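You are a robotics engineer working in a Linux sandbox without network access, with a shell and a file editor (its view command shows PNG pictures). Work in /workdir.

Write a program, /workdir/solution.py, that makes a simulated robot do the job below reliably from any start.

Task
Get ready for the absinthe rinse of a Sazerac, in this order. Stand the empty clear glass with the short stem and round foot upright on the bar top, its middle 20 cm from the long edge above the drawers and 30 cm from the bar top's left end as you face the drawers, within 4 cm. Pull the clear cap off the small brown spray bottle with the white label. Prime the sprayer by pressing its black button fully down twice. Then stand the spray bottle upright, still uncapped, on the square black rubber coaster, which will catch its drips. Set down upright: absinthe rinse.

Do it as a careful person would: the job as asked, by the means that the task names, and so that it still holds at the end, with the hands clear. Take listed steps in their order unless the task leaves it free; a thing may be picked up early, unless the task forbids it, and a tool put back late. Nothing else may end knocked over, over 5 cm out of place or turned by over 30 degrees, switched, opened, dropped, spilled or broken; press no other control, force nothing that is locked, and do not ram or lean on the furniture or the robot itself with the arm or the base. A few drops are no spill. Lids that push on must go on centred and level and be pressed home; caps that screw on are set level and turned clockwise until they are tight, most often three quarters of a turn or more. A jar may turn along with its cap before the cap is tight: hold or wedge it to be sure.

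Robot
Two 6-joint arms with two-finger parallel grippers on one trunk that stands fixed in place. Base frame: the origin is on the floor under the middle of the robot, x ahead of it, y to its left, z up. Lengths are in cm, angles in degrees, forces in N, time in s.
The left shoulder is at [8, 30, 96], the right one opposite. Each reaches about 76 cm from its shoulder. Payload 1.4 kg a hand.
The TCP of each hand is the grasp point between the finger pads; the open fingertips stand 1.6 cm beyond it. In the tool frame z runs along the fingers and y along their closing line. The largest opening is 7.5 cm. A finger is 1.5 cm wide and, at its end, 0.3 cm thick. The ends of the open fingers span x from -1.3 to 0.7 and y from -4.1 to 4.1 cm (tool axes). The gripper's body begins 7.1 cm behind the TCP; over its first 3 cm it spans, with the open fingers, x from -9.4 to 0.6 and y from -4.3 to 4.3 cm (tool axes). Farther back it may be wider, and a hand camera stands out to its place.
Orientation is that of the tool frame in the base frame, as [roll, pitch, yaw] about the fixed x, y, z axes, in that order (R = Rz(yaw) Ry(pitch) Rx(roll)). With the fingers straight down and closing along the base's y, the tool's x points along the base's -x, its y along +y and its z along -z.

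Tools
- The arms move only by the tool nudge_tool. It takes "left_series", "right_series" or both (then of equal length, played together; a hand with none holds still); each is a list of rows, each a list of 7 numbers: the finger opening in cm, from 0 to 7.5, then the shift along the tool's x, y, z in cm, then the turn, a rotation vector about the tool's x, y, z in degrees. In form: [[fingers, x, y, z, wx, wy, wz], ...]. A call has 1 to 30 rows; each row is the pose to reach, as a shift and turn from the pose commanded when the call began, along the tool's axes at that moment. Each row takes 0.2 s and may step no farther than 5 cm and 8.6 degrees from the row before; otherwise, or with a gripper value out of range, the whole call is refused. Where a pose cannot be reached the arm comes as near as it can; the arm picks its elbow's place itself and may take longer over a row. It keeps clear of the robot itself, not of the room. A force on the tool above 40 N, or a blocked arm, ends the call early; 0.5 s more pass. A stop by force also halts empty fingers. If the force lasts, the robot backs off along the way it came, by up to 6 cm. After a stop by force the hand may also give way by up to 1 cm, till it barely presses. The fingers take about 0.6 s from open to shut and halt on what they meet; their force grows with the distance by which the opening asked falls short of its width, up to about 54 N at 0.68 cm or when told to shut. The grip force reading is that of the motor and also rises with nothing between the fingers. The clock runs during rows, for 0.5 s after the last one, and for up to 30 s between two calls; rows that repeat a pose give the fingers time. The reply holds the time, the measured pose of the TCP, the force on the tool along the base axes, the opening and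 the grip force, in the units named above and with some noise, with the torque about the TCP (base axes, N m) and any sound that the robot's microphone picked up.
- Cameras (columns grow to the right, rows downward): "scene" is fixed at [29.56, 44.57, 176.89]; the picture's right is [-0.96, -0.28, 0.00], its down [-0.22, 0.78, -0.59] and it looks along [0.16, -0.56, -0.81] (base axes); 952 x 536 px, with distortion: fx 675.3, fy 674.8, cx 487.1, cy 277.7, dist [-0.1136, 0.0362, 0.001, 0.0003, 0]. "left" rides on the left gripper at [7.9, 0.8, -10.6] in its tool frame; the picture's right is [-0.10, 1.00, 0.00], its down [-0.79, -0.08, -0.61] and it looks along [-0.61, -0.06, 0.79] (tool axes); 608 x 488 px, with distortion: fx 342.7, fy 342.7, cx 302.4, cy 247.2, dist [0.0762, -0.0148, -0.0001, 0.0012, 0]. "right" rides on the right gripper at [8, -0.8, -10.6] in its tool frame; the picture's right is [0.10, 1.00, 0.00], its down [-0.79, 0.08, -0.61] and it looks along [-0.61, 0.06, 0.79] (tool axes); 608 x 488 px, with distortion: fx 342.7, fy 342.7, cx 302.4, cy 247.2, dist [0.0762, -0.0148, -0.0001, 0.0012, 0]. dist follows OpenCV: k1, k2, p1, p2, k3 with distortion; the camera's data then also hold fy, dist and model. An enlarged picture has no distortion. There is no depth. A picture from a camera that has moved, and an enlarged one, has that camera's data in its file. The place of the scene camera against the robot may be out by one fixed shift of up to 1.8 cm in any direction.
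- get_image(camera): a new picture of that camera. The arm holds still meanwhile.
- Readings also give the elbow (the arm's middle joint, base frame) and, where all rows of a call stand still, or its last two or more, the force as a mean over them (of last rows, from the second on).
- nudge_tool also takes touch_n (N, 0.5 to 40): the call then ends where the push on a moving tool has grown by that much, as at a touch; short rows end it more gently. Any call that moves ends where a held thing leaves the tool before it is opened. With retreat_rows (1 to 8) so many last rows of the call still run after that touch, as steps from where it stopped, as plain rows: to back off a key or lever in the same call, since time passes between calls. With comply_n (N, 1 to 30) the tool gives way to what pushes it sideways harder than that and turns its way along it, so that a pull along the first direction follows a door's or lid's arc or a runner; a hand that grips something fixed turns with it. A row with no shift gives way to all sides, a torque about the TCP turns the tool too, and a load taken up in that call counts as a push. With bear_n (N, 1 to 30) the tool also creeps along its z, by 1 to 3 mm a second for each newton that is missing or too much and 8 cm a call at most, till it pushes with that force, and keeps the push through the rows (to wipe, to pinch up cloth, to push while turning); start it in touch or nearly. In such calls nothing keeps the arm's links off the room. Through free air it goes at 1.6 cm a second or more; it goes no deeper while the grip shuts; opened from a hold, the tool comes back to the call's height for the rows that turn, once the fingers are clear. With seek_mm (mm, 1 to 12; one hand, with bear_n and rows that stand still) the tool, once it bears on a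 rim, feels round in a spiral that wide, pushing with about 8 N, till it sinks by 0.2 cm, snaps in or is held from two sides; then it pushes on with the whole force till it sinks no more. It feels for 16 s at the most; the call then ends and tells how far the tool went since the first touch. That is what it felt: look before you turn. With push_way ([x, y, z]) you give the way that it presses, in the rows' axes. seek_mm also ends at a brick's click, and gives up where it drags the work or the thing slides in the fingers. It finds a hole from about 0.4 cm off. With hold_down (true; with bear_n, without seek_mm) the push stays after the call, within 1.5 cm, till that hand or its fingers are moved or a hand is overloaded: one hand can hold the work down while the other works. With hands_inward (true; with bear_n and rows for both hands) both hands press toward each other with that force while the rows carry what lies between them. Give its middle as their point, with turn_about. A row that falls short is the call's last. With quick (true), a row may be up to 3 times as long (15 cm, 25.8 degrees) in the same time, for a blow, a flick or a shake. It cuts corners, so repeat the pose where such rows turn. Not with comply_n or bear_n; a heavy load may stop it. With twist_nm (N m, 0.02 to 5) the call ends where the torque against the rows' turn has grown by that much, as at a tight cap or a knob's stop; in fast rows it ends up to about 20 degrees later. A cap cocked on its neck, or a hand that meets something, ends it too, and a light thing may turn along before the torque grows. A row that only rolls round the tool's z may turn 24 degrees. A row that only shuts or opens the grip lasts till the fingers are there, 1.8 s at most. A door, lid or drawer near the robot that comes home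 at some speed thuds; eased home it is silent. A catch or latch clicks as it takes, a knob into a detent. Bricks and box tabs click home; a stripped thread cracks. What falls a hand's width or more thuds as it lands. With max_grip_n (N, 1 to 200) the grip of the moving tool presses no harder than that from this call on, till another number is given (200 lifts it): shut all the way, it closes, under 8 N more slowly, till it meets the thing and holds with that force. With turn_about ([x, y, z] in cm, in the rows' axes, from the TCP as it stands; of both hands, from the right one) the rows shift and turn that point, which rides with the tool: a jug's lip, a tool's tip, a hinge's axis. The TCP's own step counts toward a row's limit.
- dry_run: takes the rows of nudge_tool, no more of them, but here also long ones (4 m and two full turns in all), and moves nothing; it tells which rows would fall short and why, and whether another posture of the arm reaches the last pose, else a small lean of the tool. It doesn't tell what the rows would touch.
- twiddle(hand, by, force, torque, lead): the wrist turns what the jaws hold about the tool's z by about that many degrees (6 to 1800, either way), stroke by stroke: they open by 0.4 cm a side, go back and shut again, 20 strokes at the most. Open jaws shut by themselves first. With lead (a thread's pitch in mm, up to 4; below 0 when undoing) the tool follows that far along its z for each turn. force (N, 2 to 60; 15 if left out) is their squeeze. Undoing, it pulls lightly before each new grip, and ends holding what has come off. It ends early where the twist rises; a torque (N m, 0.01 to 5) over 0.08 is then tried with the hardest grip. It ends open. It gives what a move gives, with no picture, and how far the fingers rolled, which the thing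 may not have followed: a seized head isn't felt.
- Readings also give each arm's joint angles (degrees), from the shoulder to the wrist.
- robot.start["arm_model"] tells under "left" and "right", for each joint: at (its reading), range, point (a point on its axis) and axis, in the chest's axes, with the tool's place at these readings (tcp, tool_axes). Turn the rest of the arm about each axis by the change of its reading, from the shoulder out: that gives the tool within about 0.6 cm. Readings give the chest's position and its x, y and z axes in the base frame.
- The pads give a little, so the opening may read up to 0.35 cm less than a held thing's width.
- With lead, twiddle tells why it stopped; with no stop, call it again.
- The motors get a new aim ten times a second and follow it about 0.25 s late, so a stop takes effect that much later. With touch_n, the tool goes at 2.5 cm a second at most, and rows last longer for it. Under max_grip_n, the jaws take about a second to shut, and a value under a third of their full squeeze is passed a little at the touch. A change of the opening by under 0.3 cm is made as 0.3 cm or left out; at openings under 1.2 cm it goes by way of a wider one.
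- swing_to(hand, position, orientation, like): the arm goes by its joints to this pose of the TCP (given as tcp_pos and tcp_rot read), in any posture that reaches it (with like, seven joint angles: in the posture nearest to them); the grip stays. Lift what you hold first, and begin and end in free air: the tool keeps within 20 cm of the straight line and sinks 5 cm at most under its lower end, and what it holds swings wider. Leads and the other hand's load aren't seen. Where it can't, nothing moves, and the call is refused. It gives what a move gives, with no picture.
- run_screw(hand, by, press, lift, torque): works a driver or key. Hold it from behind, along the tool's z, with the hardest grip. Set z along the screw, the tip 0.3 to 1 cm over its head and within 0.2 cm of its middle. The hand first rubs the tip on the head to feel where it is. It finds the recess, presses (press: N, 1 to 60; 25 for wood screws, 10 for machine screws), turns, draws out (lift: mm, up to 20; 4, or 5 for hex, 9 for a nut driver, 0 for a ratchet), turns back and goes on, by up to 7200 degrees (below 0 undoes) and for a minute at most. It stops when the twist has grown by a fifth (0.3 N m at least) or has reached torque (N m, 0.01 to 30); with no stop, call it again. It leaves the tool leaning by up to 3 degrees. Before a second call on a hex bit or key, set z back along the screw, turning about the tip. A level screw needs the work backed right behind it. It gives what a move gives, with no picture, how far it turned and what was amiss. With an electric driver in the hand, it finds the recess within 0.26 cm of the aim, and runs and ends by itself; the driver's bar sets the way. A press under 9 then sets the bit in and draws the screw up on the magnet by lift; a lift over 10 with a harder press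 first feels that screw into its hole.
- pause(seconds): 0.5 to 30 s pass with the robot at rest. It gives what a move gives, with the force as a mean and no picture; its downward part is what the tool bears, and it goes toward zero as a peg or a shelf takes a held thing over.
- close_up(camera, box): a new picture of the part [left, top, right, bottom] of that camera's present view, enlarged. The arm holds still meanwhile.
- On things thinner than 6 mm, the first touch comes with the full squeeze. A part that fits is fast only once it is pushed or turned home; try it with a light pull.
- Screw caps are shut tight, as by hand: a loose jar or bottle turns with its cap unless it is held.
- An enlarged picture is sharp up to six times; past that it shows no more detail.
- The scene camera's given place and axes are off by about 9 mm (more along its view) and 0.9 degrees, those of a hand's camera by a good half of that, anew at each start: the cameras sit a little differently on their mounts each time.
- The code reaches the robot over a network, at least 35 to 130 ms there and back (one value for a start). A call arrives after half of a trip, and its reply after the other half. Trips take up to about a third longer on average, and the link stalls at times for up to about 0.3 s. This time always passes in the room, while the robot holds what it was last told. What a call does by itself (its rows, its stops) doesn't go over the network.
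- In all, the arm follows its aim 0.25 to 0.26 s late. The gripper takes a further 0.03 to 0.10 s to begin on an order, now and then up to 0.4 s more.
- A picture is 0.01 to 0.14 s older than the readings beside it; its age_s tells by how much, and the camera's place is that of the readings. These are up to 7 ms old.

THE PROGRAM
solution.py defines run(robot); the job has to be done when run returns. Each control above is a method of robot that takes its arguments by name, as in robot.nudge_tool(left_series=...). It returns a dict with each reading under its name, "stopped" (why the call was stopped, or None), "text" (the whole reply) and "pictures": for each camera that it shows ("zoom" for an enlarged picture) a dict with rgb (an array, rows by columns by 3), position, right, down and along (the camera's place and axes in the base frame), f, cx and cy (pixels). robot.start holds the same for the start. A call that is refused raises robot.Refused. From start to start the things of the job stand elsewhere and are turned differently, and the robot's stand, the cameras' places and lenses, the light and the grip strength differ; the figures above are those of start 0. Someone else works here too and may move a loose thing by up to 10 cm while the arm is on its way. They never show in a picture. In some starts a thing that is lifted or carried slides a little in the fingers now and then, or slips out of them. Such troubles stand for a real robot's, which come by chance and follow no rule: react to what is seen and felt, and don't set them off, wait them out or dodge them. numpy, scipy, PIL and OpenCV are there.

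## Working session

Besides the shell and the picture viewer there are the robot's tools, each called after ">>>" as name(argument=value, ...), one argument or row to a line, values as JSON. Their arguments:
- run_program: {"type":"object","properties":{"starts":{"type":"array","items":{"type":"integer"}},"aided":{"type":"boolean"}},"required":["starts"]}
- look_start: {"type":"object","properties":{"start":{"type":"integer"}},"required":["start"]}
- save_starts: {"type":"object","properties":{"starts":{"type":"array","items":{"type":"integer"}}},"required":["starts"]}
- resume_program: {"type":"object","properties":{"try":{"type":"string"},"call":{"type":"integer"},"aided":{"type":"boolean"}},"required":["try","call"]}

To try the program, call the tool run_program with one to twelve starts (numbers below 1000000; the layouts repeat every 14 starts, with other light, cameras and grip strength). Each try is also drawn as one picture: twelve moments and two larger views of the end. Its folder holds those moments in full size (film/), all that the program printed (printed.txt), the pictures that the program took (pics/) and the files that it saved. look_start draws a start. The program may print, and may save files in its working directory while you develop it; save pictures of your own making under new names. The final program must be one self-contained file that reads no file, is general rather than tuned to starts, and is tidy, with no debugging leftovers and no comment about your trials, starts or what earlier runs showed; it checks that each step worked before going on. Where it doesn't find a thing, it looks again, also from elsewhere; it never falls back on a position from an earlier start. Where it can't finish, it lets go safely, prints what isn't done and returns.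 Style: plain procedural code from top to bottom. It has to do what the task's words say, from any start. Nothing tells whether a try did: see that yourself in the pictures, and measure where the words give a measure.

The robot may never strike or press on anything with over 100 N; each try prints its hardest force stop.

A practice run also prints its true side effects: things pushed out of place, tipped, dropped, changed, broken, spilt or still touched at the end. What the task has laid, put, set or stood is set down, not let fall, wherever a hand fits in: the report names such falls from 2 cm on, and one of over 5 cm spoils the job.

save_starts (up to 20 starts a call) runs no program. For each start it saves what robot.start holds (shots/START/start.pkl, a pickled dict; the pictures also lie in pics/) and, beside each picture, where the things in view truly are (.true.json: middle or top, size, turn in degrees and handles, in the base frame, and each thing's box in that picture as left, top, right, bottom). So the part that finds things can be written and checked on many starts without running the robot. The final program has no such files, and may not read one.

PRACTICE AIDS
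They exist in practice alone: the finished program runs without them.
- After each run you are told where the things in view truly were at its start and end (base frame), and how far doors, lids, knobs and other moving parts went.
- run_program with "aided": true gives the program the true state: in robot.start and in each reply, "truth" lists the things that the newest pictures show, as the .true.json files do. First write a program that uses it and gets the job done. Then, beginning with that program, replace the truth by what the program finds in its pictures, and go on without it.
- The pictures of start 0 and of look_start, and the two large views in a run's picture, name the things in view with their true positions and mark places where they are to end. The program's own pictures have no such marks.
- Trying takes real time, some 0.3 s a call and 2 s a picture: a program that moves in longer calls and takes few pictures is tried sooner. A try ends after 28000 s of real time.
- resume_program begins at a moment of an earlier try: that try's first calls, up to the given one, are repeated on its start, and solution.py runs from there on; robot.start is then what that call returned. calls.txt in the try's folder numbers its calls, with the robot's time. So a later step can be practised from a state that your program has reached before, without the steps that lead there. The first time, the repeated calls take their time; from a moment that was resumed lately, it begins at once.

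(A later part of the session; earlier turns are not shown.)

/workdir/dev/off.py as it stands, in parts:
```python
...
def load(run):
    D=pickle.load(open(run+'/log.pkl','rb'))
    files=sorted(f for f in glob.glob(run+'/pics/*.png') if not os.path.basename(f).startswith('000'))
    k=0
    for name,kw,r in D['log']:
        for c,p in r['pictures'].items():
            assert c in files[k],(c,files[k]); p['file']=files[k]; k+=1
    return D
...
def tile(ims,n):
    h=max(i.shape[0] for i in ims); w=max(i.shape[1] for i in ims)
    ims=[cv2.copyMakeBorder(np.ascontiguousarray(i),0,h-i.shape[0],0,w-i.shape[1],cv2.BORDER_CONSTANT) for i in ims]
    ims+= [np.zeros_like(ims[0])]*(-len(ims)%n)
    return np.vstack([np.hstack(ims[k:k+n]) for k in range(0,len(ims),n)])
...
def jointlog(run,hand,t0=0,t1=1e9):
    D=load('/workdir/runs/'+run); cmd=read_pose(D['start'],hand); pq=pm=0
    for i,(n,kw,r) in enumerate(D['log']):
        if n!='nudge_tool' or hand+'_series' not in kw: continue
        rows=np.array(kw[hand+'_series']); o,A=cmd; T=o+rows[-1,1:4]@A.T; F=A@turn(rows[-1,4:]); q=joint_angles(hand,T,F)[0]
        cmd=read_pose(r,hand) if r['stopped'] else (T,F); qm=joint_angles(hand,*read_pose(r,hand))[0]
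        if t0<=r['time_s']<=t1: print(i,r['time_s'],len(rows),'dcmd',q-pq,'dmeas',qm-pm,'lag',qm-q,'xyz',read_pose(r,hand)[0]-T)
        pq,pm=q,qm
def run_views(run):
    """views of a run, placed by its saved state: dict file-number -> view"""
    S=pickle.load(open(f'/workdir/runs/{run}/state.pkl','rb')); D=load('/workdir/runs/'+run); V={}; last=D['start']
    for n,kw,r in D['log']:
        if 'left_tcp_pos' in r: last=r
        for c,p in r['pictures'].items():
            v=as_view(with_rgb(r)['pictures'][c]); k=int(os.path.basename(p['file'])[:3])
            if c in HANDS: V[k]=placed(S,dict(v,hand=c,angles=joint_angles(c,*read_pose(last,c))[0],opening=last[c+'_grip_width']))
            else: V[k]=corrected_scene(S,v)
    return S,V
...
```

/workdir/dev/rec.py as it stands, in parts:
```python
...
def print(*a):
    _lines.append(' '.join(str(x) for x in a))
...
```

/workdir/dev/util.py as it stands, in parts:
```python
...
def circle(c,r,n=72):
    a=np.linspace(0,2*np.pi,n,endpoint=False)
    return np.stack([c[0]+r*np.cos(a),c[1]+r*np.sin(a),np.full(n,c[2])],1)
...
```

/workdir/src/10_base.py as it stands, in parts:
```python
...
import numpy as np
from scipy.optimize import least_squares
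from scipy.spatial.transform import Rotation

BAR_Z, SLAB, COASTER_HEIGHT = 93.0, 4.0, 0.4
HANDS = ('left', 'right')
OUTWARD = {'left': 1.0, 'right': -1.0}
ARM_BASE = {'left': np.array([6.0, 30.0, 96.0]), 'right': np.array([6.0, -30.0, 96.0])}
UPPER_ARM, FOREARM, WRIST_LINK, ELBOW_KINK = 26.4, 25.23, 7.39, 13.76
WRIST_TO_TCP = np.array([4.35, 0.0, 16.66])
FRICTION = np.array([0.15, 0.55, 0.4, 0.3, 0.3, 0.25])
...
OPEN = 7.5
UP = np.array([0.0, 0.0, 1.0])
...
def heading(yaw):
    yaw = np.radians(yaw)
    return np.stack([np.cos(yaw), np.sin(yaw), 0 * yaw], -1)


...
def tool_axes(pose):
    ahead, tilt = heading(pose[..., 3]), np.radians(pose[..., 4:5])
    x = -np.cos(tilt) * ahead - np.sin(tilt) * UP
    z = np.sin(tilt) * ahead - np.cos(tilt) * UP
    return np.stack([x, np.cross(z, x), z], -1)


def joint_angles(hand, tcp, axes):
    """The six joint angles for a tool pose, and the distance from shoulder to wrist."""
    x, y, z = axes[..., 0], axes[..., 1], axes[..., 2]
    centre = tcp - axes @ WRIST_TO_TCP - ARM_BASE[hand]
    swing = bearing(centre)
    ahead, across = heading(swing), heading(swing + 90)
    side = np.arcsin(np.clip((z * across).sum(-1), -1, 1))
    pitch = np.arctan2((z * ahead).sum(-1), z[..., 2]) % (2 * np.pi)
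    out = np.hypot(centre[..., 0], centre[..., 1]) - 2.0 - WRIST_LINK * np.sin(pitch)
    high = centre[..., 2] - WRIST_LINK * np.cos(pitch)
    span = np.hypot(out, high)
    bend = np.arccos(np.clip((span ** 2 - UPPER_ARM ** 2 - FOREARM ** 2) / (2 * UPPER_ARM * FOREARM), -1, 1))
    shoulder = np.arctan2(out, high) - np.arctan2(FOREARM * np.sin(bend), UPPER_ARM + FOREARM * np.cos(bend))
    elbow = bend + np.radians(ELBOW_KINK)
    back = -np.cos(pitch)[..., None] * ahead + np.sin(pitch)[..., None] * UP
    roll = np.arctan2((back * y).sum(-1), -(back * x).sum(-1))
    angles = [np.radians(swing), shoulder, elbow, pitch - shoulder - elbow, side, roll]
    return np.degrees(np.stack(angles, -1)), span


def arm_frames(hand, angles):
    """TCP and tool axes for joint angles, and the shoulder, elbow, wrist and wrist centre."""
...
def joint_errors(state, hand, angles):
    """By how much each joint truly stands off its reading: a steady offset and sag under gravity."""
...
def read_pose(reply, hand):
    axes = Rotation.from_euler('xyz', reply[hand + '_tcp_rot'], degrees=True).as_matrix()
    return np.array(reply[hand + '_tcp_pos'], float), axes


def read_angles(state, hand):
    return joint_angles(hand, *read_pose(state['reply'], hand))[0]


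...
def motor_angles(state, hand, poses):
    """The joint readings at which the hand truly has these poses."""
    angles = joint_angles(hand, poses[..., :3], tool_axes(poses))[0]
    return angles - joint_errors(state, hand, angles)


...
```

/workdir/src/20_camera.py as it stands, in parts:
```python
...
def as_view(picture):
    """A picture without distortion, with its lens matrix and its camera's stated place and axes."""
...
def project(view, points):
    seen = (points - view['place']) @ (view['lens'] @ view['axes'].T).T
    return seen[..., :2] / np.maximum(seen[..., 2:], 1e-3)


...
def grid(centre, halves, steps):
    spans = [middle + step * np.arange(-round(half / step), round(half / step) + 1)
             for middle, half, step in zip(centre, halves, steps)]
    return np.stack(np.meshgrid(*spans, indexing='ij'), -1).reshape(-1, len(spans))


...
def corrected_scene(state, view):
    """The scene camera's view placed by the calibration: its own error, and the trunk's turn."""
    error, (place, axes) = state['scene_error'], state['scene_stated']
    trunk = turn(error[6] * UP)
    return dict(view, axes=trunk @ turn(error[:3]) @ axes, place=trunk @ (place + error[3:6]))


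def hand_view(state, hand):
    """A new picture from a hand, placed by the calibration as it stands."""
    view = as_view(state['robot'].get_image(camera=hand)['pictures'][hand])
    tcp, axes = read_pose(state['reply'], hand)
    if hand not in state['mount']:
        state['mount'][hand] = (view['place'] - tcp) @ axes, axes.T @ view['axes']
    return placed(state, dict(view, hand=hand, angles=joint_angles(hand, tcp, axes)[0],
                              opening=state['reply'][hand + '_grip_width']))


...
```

View /workdir/pics/a.png

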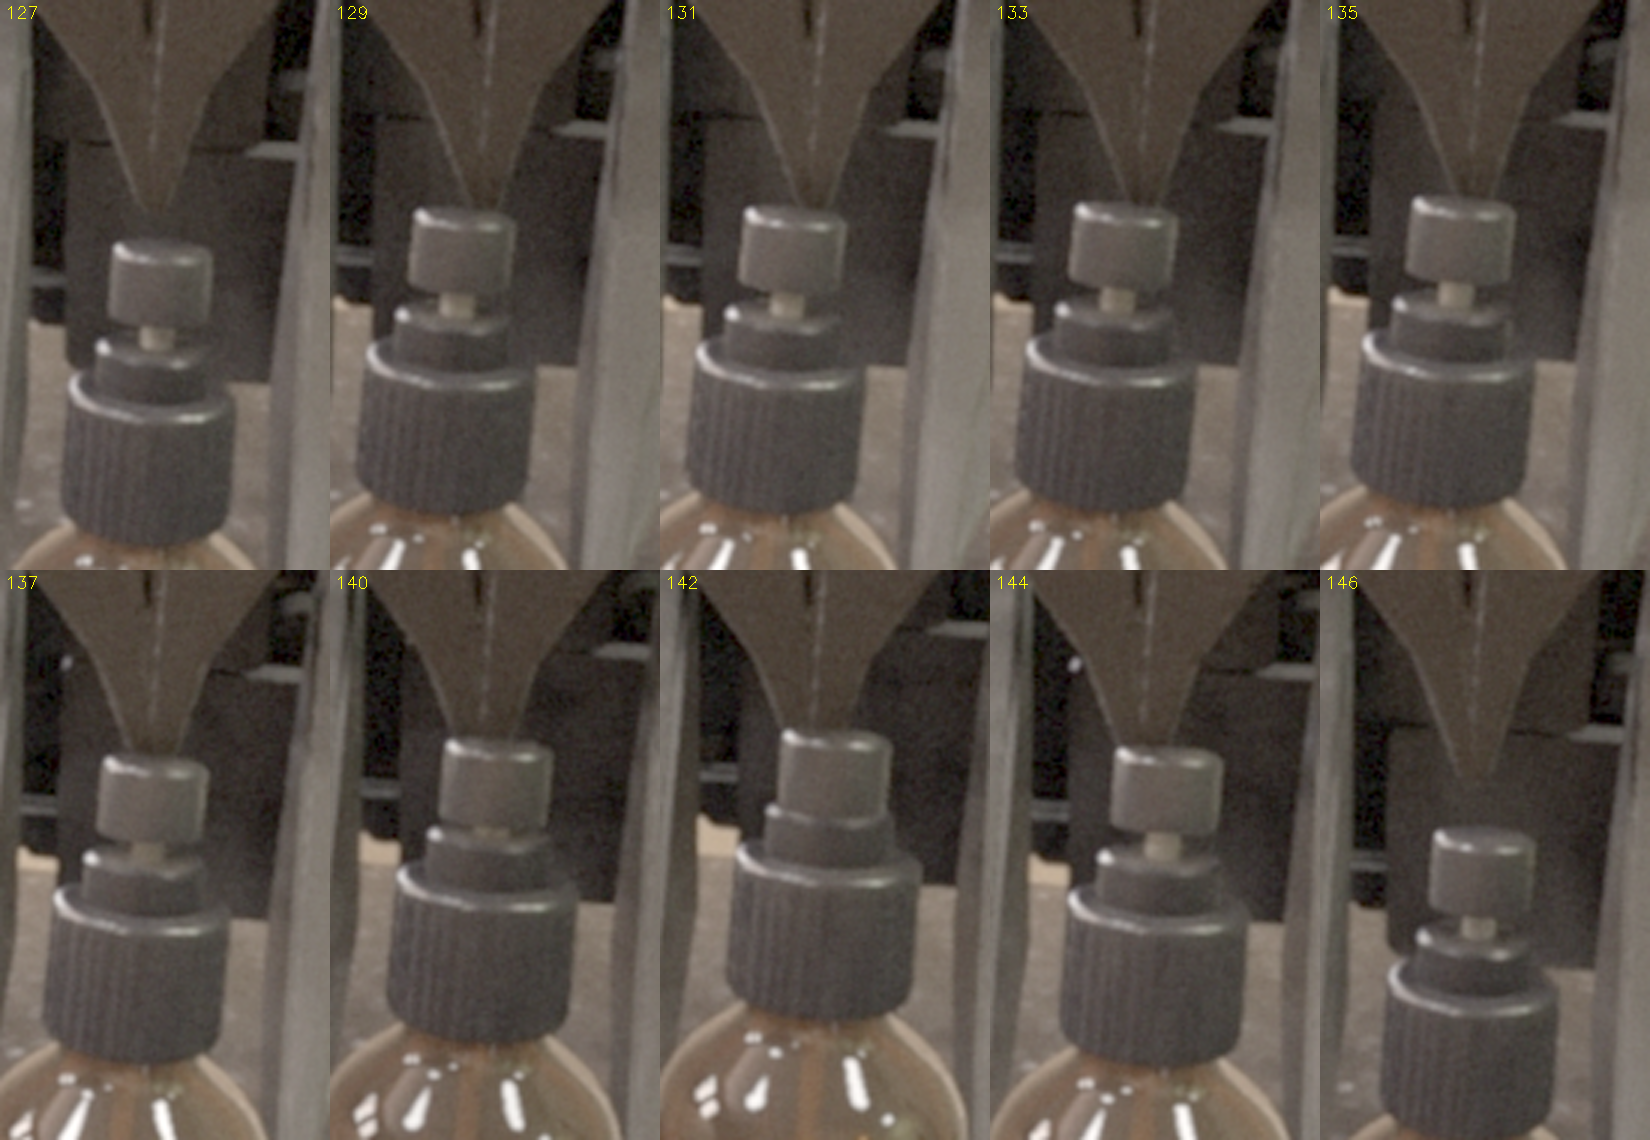

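```bash
cd /workdir && python - <<'E'
exec(open('dev/off.py').read())
D=load('runs/008_start11')
ks=set()
for i,(n,kw,r) in enumerate(D['log']):
    ks|=set(r)
    if 'heard' in r: print(i,r['time_s'],r['heard'])
print(ks)
print([ (n,r.get('taken'),[ (k,v) for k,v in r['pictures'][c].items() if k in('age_s',)]) for n,kw,r in D['log'] for c in r['pictures']][-3:])
jointlog('008_start11','right',131,146)
E
```

```text
80 102.8 pop
117 139.9 click
{'left_grip_width', 'left_joint angles', 'right_contact_force', 'chest position', 'heard', 'left_elbow', 'right_moment', 'taken', "right joints allow a turn about the tool's z of", 'left_finger_force', 'stopped', 'right_grip_width', 'right_elbow', 'right_finger_force', 'right_tcp_rot', "left joints allow a turn about the tool's z of", 'right_mean force', 'left_tcp_rot', 'right_joint angles', 'chest axes', 'right_tcp_pos', '1.80 times; it has an f, cx and cy of its own', 'left_contact_force', 'time_s', 'left_tcp_pos', 'pictures', 'text', 'left_moment', '1.78 times; it has an f, cx and cy of its own', 'left_mean force'}
[('get_image', '', [('age_s', 0.046)]), ('get_image', '', [('age_s', 0.023)]), ('get_image', '', [('age_s', 0.029)])]
104 131.1 1 dcmd [ 0.3  -1.38  1.4  -1.39  0.67  0.5 ] dmeas [ 0.08 -0.17  0.9  -1.4   0.54  0.27] lag [-0.14  0.65 -0.01 -0.16  0.07 -0.19] xyz [ 0.24 -0.01 -0.47]
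105 131.9 1 dcmd [-0.08 -0.1  -0.8   0.6  -0.6  -0.5 ] dmeas [-0.01 -0.07 -0.86  1.1  -0.26 -0.34] lag [-0.08  0.67 -0.08  0.35  0.41 -0.02] xyz [-0.    0.04 -0.48]
107 133.9 5 dcmd [-0.   -0.63  3.32 -2.49  0.   -0.  ] dmeas [ 0.1  -0.77  2.7  -3.23  0.06  0.06] lag [ 0.02  0.53 -0.7  -0.4   0.47  0.03] xyz [0.26 0.26 0.11]
109 135.0 2 dcmd [ 0.    0.97  0.71  1.51 -1.37  0.04] dmeas [ 0.05 -0.19  0.5  -0.37 -0.03  0.01] lag [ 0.07 -0.63 -0.9  -2.28  1.8   0.01] xyz [0.47 0.77 1.6 ]
111 136.3 2 dcmd [-0.    0.97  0.71  1.51 -1.37  0.04] dmeas [-0.08 -0.06  0.5  -0.35 -0.18 -0.19] lag [-0.01 -1.67 -1.1  -4.15  2.99 -0.23] xyz [0.87 1.19 2.92]
113 137.4 2 dcmd [-0.    0.97  0.71  1.51 -1.37  0.04] dmeas [ 0.25 -0.12  0.5  -0.12 -0.39 -0.02] lag [ 0.23 -2.76 -1.31 -5.78  3.96 -0.28] xyz [1.1  1.8  4.17]
115 138.6 2 dcmd [-0.    0.97  0.7   1.51 -1.37  0.04] dmeas [ 0.28  0.21  0.33  0.14 -0.1   0.1 ] lag [ 0.52 -3.53 -1.69 -7.15  5.22 -0.22] xyz [1.33 2.52 5.2 ]
117 139.9 3 dcmd [ 0.    1.3   0.94  2.01 -1.82  0.05] dmeas [ 0.34  0.63 -0.08  0.31  0.03 -0.17] lag [ 0.86 -4.19 -2.7  -8.85  7.07 -0.44] xyz [1.84 3.59 6.5 ]
119 141.2 3 dcmd [-0.    1.3   0.94  2.01 -1.82  0.05] dmeas [ 0.17  0.69 -0.31  0.54  0.07 -0.24] lag [  1.03  -4.8   -3.96 -10.32   8.96  -0.74] xyz [2.5  4.58 7.74]
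121 144.1 11 dcmd [  0.    -6.49  -4.7  -10.07   9.1   -0.26] dmeas [-0.66 -0.8  -0.7  -0.05  1.65  0.09] lag [ 0.37  0.89  0.05 -0.31  1.51 -0.39] xyz [-0.17  0.65 -0.47]
123 145.6 4 dcmd [ 0.    2.15 -4.54  3.39 -0.    0.  ] dmeas [-0.43  0.74 -4.08  3.42 -0.72  0.17] lag [-0.07 -0.52  0.51 -0.27  0.79 -0.22] xyz [-0.19  0.06  0.27]
```

```bash
cd /workdir
python - <<'E'
import json
for c in ['scene']:
    for t in json.load(open(f'/workdir/shots/11/pics/000_{c}.true.json'))['things']: print(t)
import numpy as np
for n in range(20):
    j=json.load(open(f'/workdir/shots/{n}/pics/000_scene.json')); print(n,np.round(j['position']),np.round(j['along'],2),round(j['f']))
E
ls runs/008_start11/film runs/008_start11
```

```text
{'name': 'footed glass', 'centre': [75.7, -24.1, 98.8], 'size': [7.7, 7.5, 11.6], 'yaw': -179.0, 'tilt': 0, 'foot_top_z': [93.0, 104.6], 'box': [622, 375, 692, 468]}
{'name': 'bar top', 'top': [74.8, -25.0, 93.0], 'size': [121.0, 74.5], 'yaw': -90.0, 'box': [305, 161, 988, 569]}
{'name': 'absinthe atomiser', 'centre': [58.7, -0.6, 98.2], 'size': [3.9, 3.9, 10.5], 'yaw': -141.0, 'tilt': 0, 'foot_top_z': [93.0, 103.5], 'box': [465, 311, 491, 366]}
{'name': 'atomiser button', 'centre': [58.7, -0.6, 104.3], 'handles': [[58.7, -0.6, 104.8]], 'moves': 'slides', 'axis': [0.0, 0.0, -1.0], 'now': -0.0, 'shut_open': [0.0, 0.4], 'box': [473, 303, 482, 312]}
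{'name': 'rubber coaster', 'centre': [64.6, -15.4, 93.2], 'size': [8.8, 8.8, 0.4], 'yaw': -14.0, 'tilt': 0, 'foot_top_z': [93.0, 93.4], 'box': [515, 393, 586, 450]}
{'name': 'atomiser cap', 'centre': [58.7, -0.6, 104.1], 'size': [2.0, 2.0, 2.2], 'yaw': -141.0, 'tilt': 0, 'foot_top_z': [103.0, 105.3], 'box': [470, 298, 484, 318]}
0 [ 30.  45. 177.] [ 0.16 -0.56 -0.81] 675
1 [108. -35. 159.] [-0.68  0.47 -0.56] 675
2 [ 31. -66. 176.] [ 0.22  0.76 -0.62] 675
3 [113.   2. 158.] [-0.79 -0.17 -0.58] 675
4 [-11. -41. 168.] [ 0.56  0.38 -0.73] 544
5 [100. -56. 156.] [-0.68  0.51 -0.53] 675
6 [ 33. -44. 177.] [ 0.27  0.58 -0.77] 675
7 [  9. -61. 167.] [ 0.37  0.57 -0.74] 470
8 [ 97. -20. 180.] [-0.54  0.33 -0.77] 675
9 [103. -16. 178.] [-0.6   0.31 -0.73] 675
10 [ 16. -47. 181.] [ 0.35  0.56 -0.75] 675
11 [ 36. -65. 176.] [ 0.23  0.66 -0.71] 675
12 [  2. -62. 211.] [ 0.31  0.39 -0.87] 674
13 [ 14. -66. 167.] [ 0.3   0.63 -0.72] 447
14 [ 40. -80. 157.] [ 0.05  0.87 -0.5 ] 675
15 [ 45. -59. 179.] [-0.03  0.71 -0.7 ] 675
16 [105. -27. 181.] [-0.56  0.37 -0.75] 675
17 [113. -28. 156.] [-0.8   0.06 -0.6 ] 675
18 [115.   1. 153.] [-0.84 -0.07 -0.54] 675
19 [ 49. -57. 181.] [-0.09  0.67 -0.74] 675
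runs/008_start11:
calls.txt
film
film.png
log.pkl
log.txt
pics
printed.txt
solution.py
state.pkl

runs/008_start11/film:
00_0s.png
01_13s.png
02_24s.png
03_43s.png
04_54s.png
05_69s.png
06_82s.png
07_94s.png
08_105s.png
09_118s.png
10_132s.png
11_146s.png
```

```bash
cd /workdir && cat > /tmp/ov.py <<'E'
exec(open('dev/off.py').read())
FINGER_BALLS = np.array([(-0.1, 0.1, 0.8, 0.9), (-0.7, 0.3, -1.2, 1.5), (-1.0, 1.2, -3.6, 1.9), (-4.0, 1.4, -4.3, 1.9), (-7.4, 1.4, -4.8, 2.0)])
PALM_BALLS = np.array([(-1.8, 2.3, -7.6, 2.8), (-1.8, -2.3, -7.6, 2.8), (-6.8, 2.3, -7.6, 2.8), (-6.8, -2.3, -7.6, 2.8), (-4.35, 0, -12, 3.5),
  (1.0, 0, -12.2, 1.3), (3.6, 0, -12.2, 1.3), (6.2, 0, -12.2, 1.3), (9.1, 0, -12.2, 1.9)])
def body(hand, angles, opening):
    tcp, axes, (shoulder, elbow, wrist, centre) = arm_frames(hand, angles)
    finger = FINGER_BALLS + [0, opening / 2, 0, 0]
    balls = np.vstack([finger, finger * [1, -1, 1, 1], PALM_BALLS])
    pts = [tcp[..., None, :] + balls[:, :3] @ axes.swapaxes(-1, -2)]
    for a, b, n in ((centre, wrist, 2), (wrist, elbow, 6), (elbow, shoulder, 6)):
        pts.append(np.moveaxis(np.linspace(a, b, n, endpoint=False), 0, -2))
    return np.concatenate(pts, -2), np.append(balls[:, 3], [4.0] * 14)
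S=pickle.load(open('runs/008_start11/state.pkl','rb')); D=load('runs/008_start11')
ims=[]
for f,t in (('04_54s',54.5),('05_69s',69),('07_94s',94.2),('09_118s',118)):
    rgb=cv2.imread(f'runs/008_start11/film/{f}.png')[:,:,::-1]; 
    v=corrected_scene(S,as_view(dict(D['start']['pictures']['scene'],rgb=rgb)))
    r=min((r for n,kw,r in D['log'] if n=='nudge_tool'),key=lambda r:abs(r['time_s']-t)); S['reply']=r
    im=cv2.resize((255*(v['rgb']/255.)**.6).astype(np.uint8),None,fx=2,fy=2,interpolation=cv2.INTER_CUBIC)
    for h in HANDS:
        q=read_angles(S,h); P,R=body(h,q+joint_errors(S,h,q),r[h+'_grip_width'])
        for p,rad in zip(P,R): cv2.circle(im,tuple((project(v,p)*2).astype(int)),int(2*rad*v['lens'][0,0]/np.linalg.norm(p-v['place'])),(0,255,0),1,cv2.LINE_AA)
    ims.append(im[150:900,200:1050])
print(rgb.shape)
cv2.imwrite('pics/a.png',tile(ims,2)[:,:,::-1])
E
python /tmp/ov.py
```

```text
(400, 640, 3)
```

View /workdir/pics/a.png

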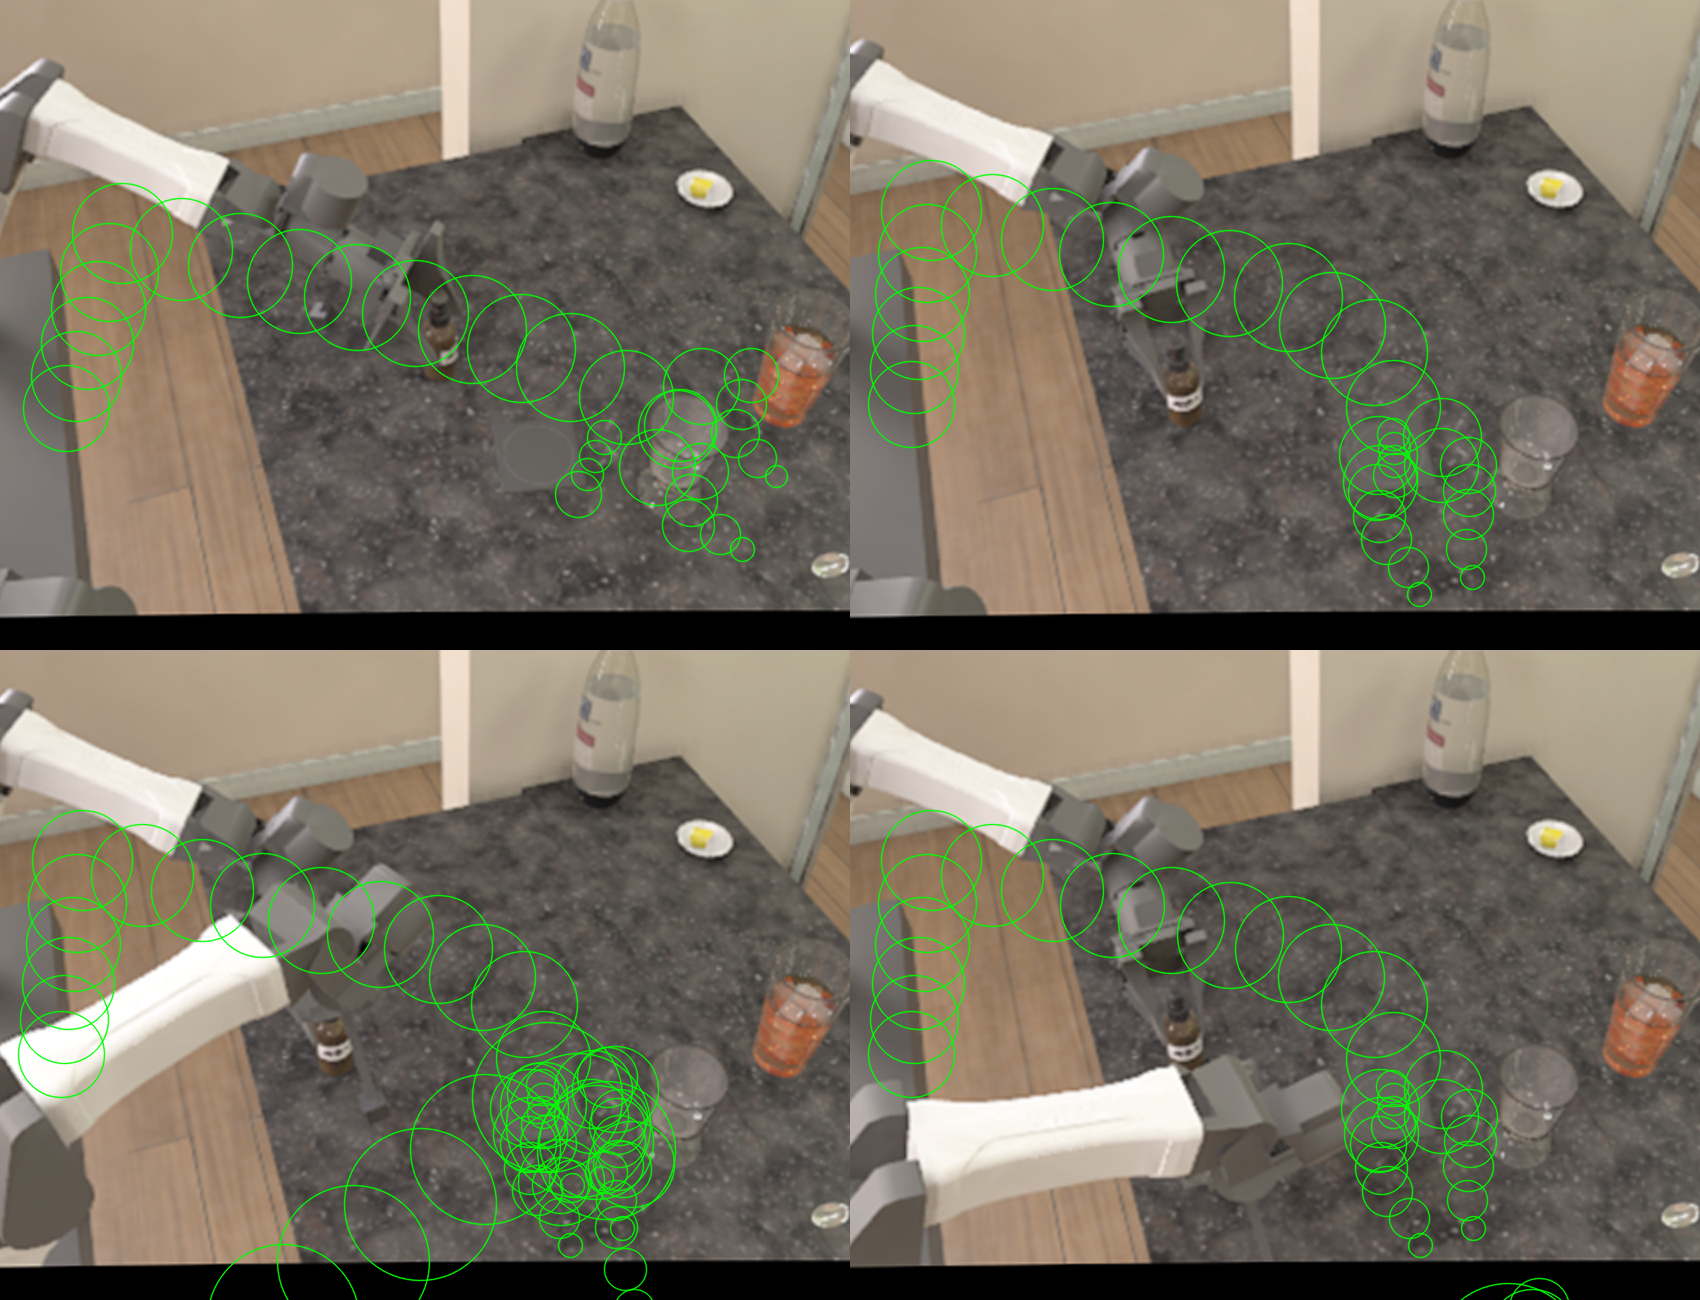

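```bash
cd /workdir && sed -i "s#\[:,:,::-1\]; \$#[20:380,:,::-1]; rgb=cv2.resize(rgb,(952,536),interpolation=cv2.INTER_CUBIC)#; s#im\[150:900,200:1050\]#im[200:950,300:1150]#" /tmp/ov.py && python /tmp/ov.py
```

```text
(536, 952, 3)
```

View /workdir/pics/a.png

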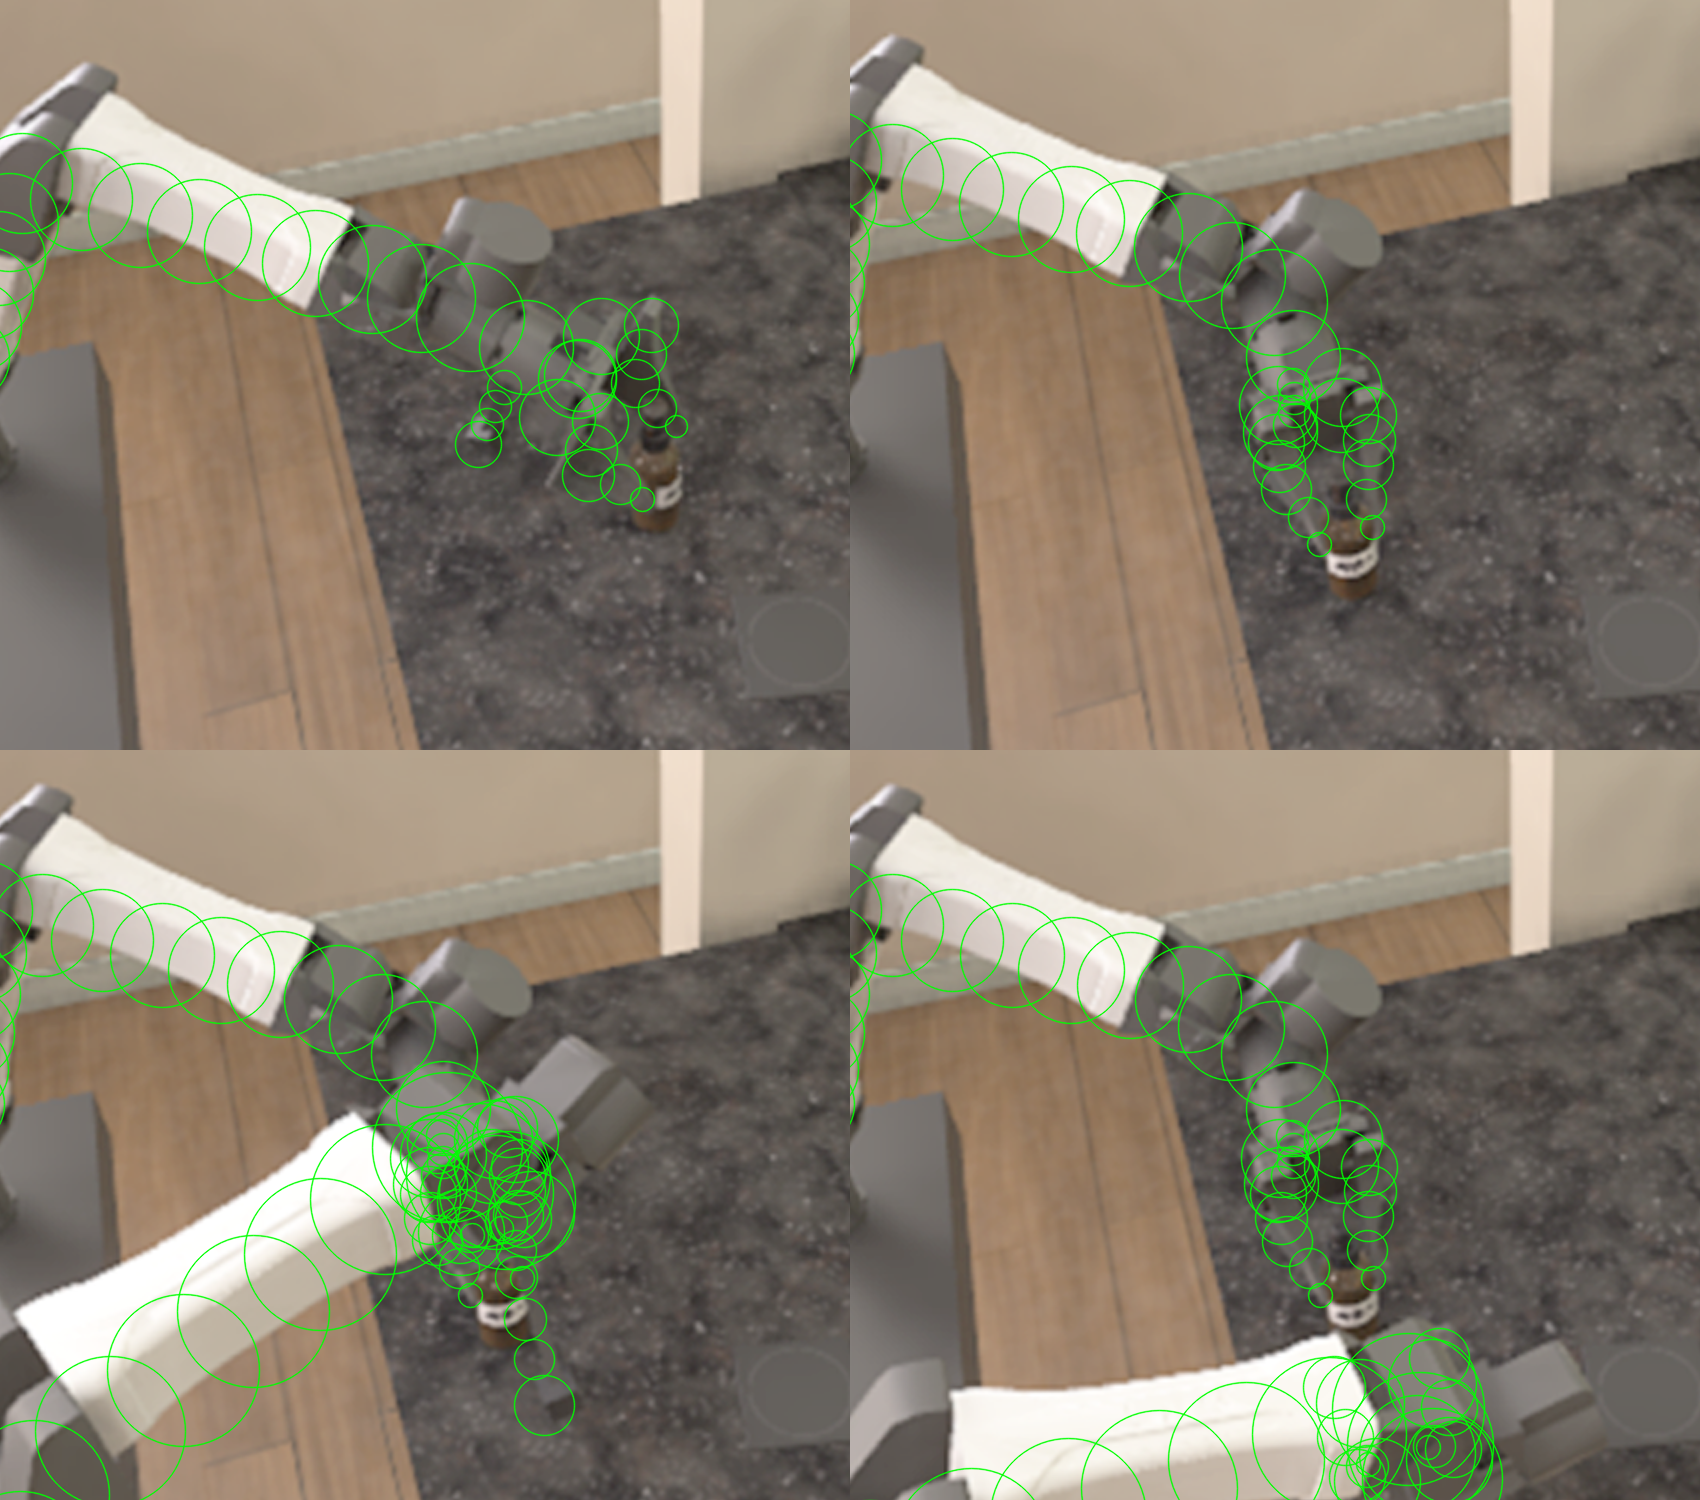

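```bash
cd /workdir && cat > src/15_body.py <<'E'


# ---------------------------------------------------------------- the robot's body

FINGER_BALLS = np.array([(-0.1, 0.1, 0.8, 0.9), (-0.7, 0.3, -1.2, 1.5), (-1.0, 1.2, -3.6, 1.9),
                         (-4.0, 1.4, -4.3, 1.9), (-7.4, 1.4, -4.8, 2.0)])
PALM_BALLS = np.array([(-1.8, 2.3, -7.6, 2.8), (-1.8, -2.3, -7.6, 2.8), (-6.8, 2.3, -7.6, 2.8),
                       (-6.8, -2.3, -7.6, 2.8), (-4.35, 0, -12, 3.5), (-9.5, 0, -16.7, 3.8)])
CAMERA_BALLS = np.array([(1.0, 0, -12.2, 1.3), (3.6, 0, -12.2, 1.3), (6.2, 0, -12.2, 1.3), (9.1, 0, -12.2, 1.9)])


def body(hand, angles, opening=OPEN):
    """Centres and radii of balls that cover an arm with its hand."""
    tcp, axes, (shoulder, elbow, wrist, centre) = arm_frames(hand, angles)
    slope = np.radians(angles[..., 1:2] + angles[..., 2:3])
    knee = wrist - 24.5 * (np.sin(slope) * heading(angles[..., 0]) + np.cos(slope) * UP)
    finger = FINGER_BALLS + [0, opening / 2, 0, 0]
    balls = np.vstack([finger, finger * [1, -1, 1, 1], PALM_BALLS, CAMERA_BALLS])
    links = [np.linspace(a, b, count, endpoint=False, axis=-2)
             for a, b, count in ((centre, wrist, 2), (wrist, knee, 6), (knee, elbow, 1), (elbow, shoulder, 5))]
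    centres = np.concatenate([tcp[..., None, :] + balls[:, :3] @ axes.swapaxes(-1, -2), *links], -2)
    return centres, np.append(balls[:, 3], [3.8] * 14)
E
cat > /tmp/pk.py <<'E'
exec(open('dev/off.py').read())
cams=[np.array(json.load(open(f'/workdir/shots/{n}/pics/000_scene.json'))['position']) for n in range(20)]
P=grid((57,0,97),(20,42,4),(2,2,4))
for q in [(25,-30,105,85,0,0),(25,-45,125,80,0,0),(25,-55,140,70,0,0),(45,-30,105,85,0,0),(45,-45,125,80,0,0),(0,-45,125,80,0,0),(0,-55,140,70,0,0),(10,-65,150,65,0,0),(60,-20,105,85,0,0),(0,-40,125,85,0,0),(25,-35,125,75,0,0)]:
    B=[];R=[]
    for h in HANDS:
        c,r=body(h,np.array(q,float)*[OUTWARD[h],1,1,1,1,1]); B.append(c);R.append(r)
    B=np.vstack(B);R=np.concatenate(R); out=[]
    for c in cams:
        d=P-c; d/=np.linalg.norm(d,axis=1,keepdims=True); w=B-c; dist=np.sqrt((w*w).sum(1)-(d@w.T)**2)
        out.append(int(100*((dist<R).any(1)).mean()))
    b,r=body('left',np.array(q,float)); cam=b[19]
    print(q,out,'tcp',arm_frames('left',np.array(q,float))[0].round(),'xmin %.0f ymax %.0f'%((b[:,0]-r).min(),(b[:,1]+r).max()),'cam',cam.round(),'cam-arm %.1f'%(np.linalg.norm(b[26:]-cam,axis=1)-3.8-1.9).min())
E
python /tmp/pk.py
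```

```text
(25, -30, 105, 85, 0, 0) [0, 0, 0, 0, 9, 0, 0, 0, 0, 0, 0, 0, 0, 0, 0, 0, 0, 0, 0, 0] tcp [ 20.  36. 107.] xmin -9 ymax 45 cam [  8.  31. 115.] cam-arm 4.2
(25, -45, 125, 80, 0, 0) [0, 0, 0, 0, 0, 0, 0, 0, 0, 0, 0, 0, 0, 0, 0, 0, 0, 0, 0, 0] tcp [ 16.  34. 101.] xmin -14 ymax 43 cam [  4.  29. 109.] cam-arm 0.8
(25, -55, 140, 70, 0, 0) [0, 0, 0, 0, 0, 0, 0, 0, 0, 0, 0, 0, 0, 0, 0, 0, 0, 0, 0, 0] tcp [16. 34. 96.] xmin -16 ymax 43 cam [  3.  29. 103.] cam-arm -1.9
(45, -30, 105, 85, 0, 0) [0, 0, 0, 0, 4, 0, 0, 0, 0, 0, 0, 0, 0, 0, 0, 0, 0, 0, 0, 0] tcp [ 17.  41. 107.] xmin -7 ymax 50 cam [  8.  32. 115.] cam-arm 4.2
(45, -45, 125, 80, 0, 0) [0, 0, 0, 0, 0, 0, 0, 0, 0, 0, 0, 0, 0, 0, 0, 0, 0, 0, 0, 0] tcp [ 13.  37. 101.] xmin -10 ymax 47 cam [  4.  28. 109.] cam-arm 0.8
(0, -45, 125, 80, 0, 0) [0, 0, 0, 0, 1, 0, 0, 0, 0, 0, 0, 0, 0, 0, 0, 0, 0, 0, 0, 0] tcp [ 17.  30. 101.] xmin -16 ymax 37 cam [  4.  30. 109.] cam-arm 0.8
(0, -55, 140, 70, 0, 0) [0, 0, 0, 0, 0, 0, 0, 0, 0, 0, 0, 0, 0, 0, 0, 0, 0, 0, 0, 0] tcp [16. 30. 96.] xmin -18 ymax 37 cam [  3.  30. 103.] cam-arm -1.9
(10, -65, 150, 65, 0, 0) [0, 0, 0, 0, 0, 0, 0, 0, 0, 0, 0, 0, 0, 0, 0, 0, 0, 0, 0, 0] tcp [16. 32. 92.] xmin -20 ymax 40 cam [ 2. 29. 98.] cam-arm -4.7
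(60, -20, 105, 85, 0, 0) [0, 0, 0, 0, 0, 0, 0, 0, 0, 0, 0, 0, 0, 0, 0, 0, 0, 0, 0, 0] tcp [ 14.  45. 104.] xmin -2 ymax 55 cam [  9.  35. 115.] cam-arm 4.2
(0, -40, 125, 85, 0, 0) [0, 0, 0, 0, 1, 0, 0, 0, 0, 0, 0, 0, 0, 0, 0, 0, 0, 0, 0, 0] tcp [ 15.  30. 100.] xmin -13 ymax 37 cam [  4.  30. 110.] cam-arm 0.6
(25, -35, 125, 75, 0, 0) [0, 0, 0, 0, 2, 0, 0, 0, 0, 0, 0, 0, 0, 0, 0, 0, 0, 0, 0, 0] tcp [18. 36. 99.] xmin -10 ymax 45 cam [  7.  31. 109.] cam-arm 1.1
```

```bash
cd /workdir && python - <<'E'
import re
s=open('src/10_base.py').read()
s=s.replace("from scipy.optimize import least_squares\n","from scipy.optimize import least_squares\nfrom scipy.sparse import csgraph, csr_matrix\nfrom scipy.spatial import cKDTree\n")
s=s.replace("UPPER_ARM, FOREARM, WRIST_LINK, ELBOW_KINK = 26.4, 25.23, 7.39, 13.76\n","UPPER_ARM, FOREARM, WRIST_LINK, ELBOW_KINK, LEAST_BEND = 26.4, 25.23, 7.39, 13.76, 8.0\n")
s=s.replace('''    """The six joint angles for a tool pose, and the distance from shoulder to wrist."""''','''    """The six joint angles for a tool pose; the elbow keeps a slight bend where the pose is too far."""''')
s=s.replace('''    span = np.hypot(out, high)
    bend = np.arccos(np.clip((span ** 2 - UPPER_ARM ** 2 - FOREARM ** 2) / (2 * UPPER_ARM * FOREARM), -1, 1))
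''','''    stretch = (out ** 2 + high ** 2 - UPPER_ARM ** 2 - FOREARM ** 2) / (2 * UPPER_ARM * FOREARM)
    bend = np.arccos(np.clip(stretch, -1, np.cos(np.radians(least_bend))))
''')
s=s.replace("def joint_angles(hand, tcp, axes):","def joint_angles(hand, tcp, axes, least_bend=0.0):")
s=s.replace('''"""The six joint angles for a tool pose; the elbow keeps a slight bend where the pose is too far."""''','''"""The six joint angles for a tool pose, or for the nearest one where it is too far."""''')
s=s.replace("    return np.degrees(np.stack(angles, -1)), span\n","    return np.degrees(np.stack(angles, -1))\n")
s=s.replace("joint_angles(hand, *read_pose(state['reply'], hand))[0]","joint_angles(hand, *read_pose(state['reply'], hand))")
s=s.replace("joint_angles(hand, poses[..., :3], tool_axes(poses))[0]","joint_angles(hand, poses[..., :3], tool_axes(poses), LEAST_BEND)")
open('src/10_base.py','w').write(s)
s=open('src/20_camera.py').read(); s=s.replace("angles=joint_angles(hand, tcp, axes)[0]","angles=joint_angles(hand, tcp, axes)"); open('src/20_camera.py','w').write(s)
s=open('dev/off.py').read(); s=s.replace("q=joint_angles(hand,T,F)[0]","q=joint_angles(hand,T,F)").replace("joint_angles(hand,*read_pose(r,hand))[0]","joint_angles(hand,*read_pose(r,hand))").replace("joint_angles(c,*read_pose(last,c))[0]","joint_angles(c,*read_pose(last,c))"); open('dev/off.py','w').write(s)
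E
cat > /tmp/chk.py <<'E'
exec(open('dev/off.py').read())
for t,h,s in [(62,5.4,.9),(65,6.0,.9),(68,6.6,.9),(70,7.0,1.1),(73,7.7,1.1),(76,8.4,1.2),(80,9.3,1.3),(67,6.2,.6)]:
    D=np.arange(66,77,1.); P=np.stack([6+D-s,30+0*D,93+h+0*D,0*D,t+0*D],1)
    q=joint_angles('left',P[:,:3],tool_axes(P))
    # half width of glass at the finger's leading edge
    T=np.radians(t); pts=np.linspace([-.88,1.6],[-4.3,-3.58],60); a=-pts[:,0]*np.cos(T)+pts[:,1]*np.sin(T)-s; z=h-pts[:,0]*np.sin(T)-pts[:,1]*np.cos(T)
    r=np.interp(z,[3,5.2,8,11.2,11.6],[1.5,3.1,3.45,3.75,3.82]); hw=np.sqrt(np.maximum(r*r-np.minimum(a,0)**2,0))*(z<11.6)
    print(t,h,s,'bend',(q[:,2]-ELBOW_KINK).round(),'halfwidth %.2f at z %.1f a %.1f'%(hw.max(),z[hw.argmax()],a[hw.argmax()]),'cam clear %.1f'%(h-(9.1*np.sin(T)-12.2*np.cos(T)+1.1*(np.sin(T)+np.cos(T)))))
print(D)
E
python /tmp/chk.py
```

```text
62 5.4 0.9 bend [47. 42. 36. 28. 18.  0.  0.  0.  0.  0.  0.] halfwidth 3.42 at z 8.2 a -0.6 cam clear 1.6
65 6.0 0.9 bend [52. 47. 42. 35. 28. 17.  0.  0.  0.  0.  0.] halfwidth 3.45 at z 8.5 a -0.5 cam clear 1.4
68 6.6 0.9 bend [56. 51. 46. 41. 34. 26. 15.  0.  0.  0.  0.] halfwidth 3.50 at z 8.8 a -0.5 cam clear 1.3
70 7.0 1.1 bend [59. 55. 50. 45. 39. 33. 24. 10.  0.  0.  0.] halfwidth 3.50 at z 8.8 a -0.4 cam clear 1.2
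73 7.7 1.1 bend [63. 58. 54. 49. 44. 38. 31. 21.  0.  0.  0.] halfwidth 3.56 at z 9.4 a -0.4 cam clear 1.2
76 8.4 1.2 bend [66. 62. 58. 53. 48. 43. 37. 29. 19.  0.  0.] halfwidth 3.61 at z 9.9 a -0.4 cam clear 1.2
80 9.3 1.3 bend [70. 66. 62. 58. 53. 48. 43. 36. 29. 19.  0.] halfwidth 3.68 at z 10.6 a -0.3 cam clear 1.2
67 6.2 0.6 bend [54. 49. 44. 38. 31. 21.  0.  0.  0.  0.  0.] halfwidth 3.51 at z 9.0 a -0.5 cam clear 1.1
[66. 67. 68. 69. 70. 71. 72. 73. 74. 75. 76.]
```

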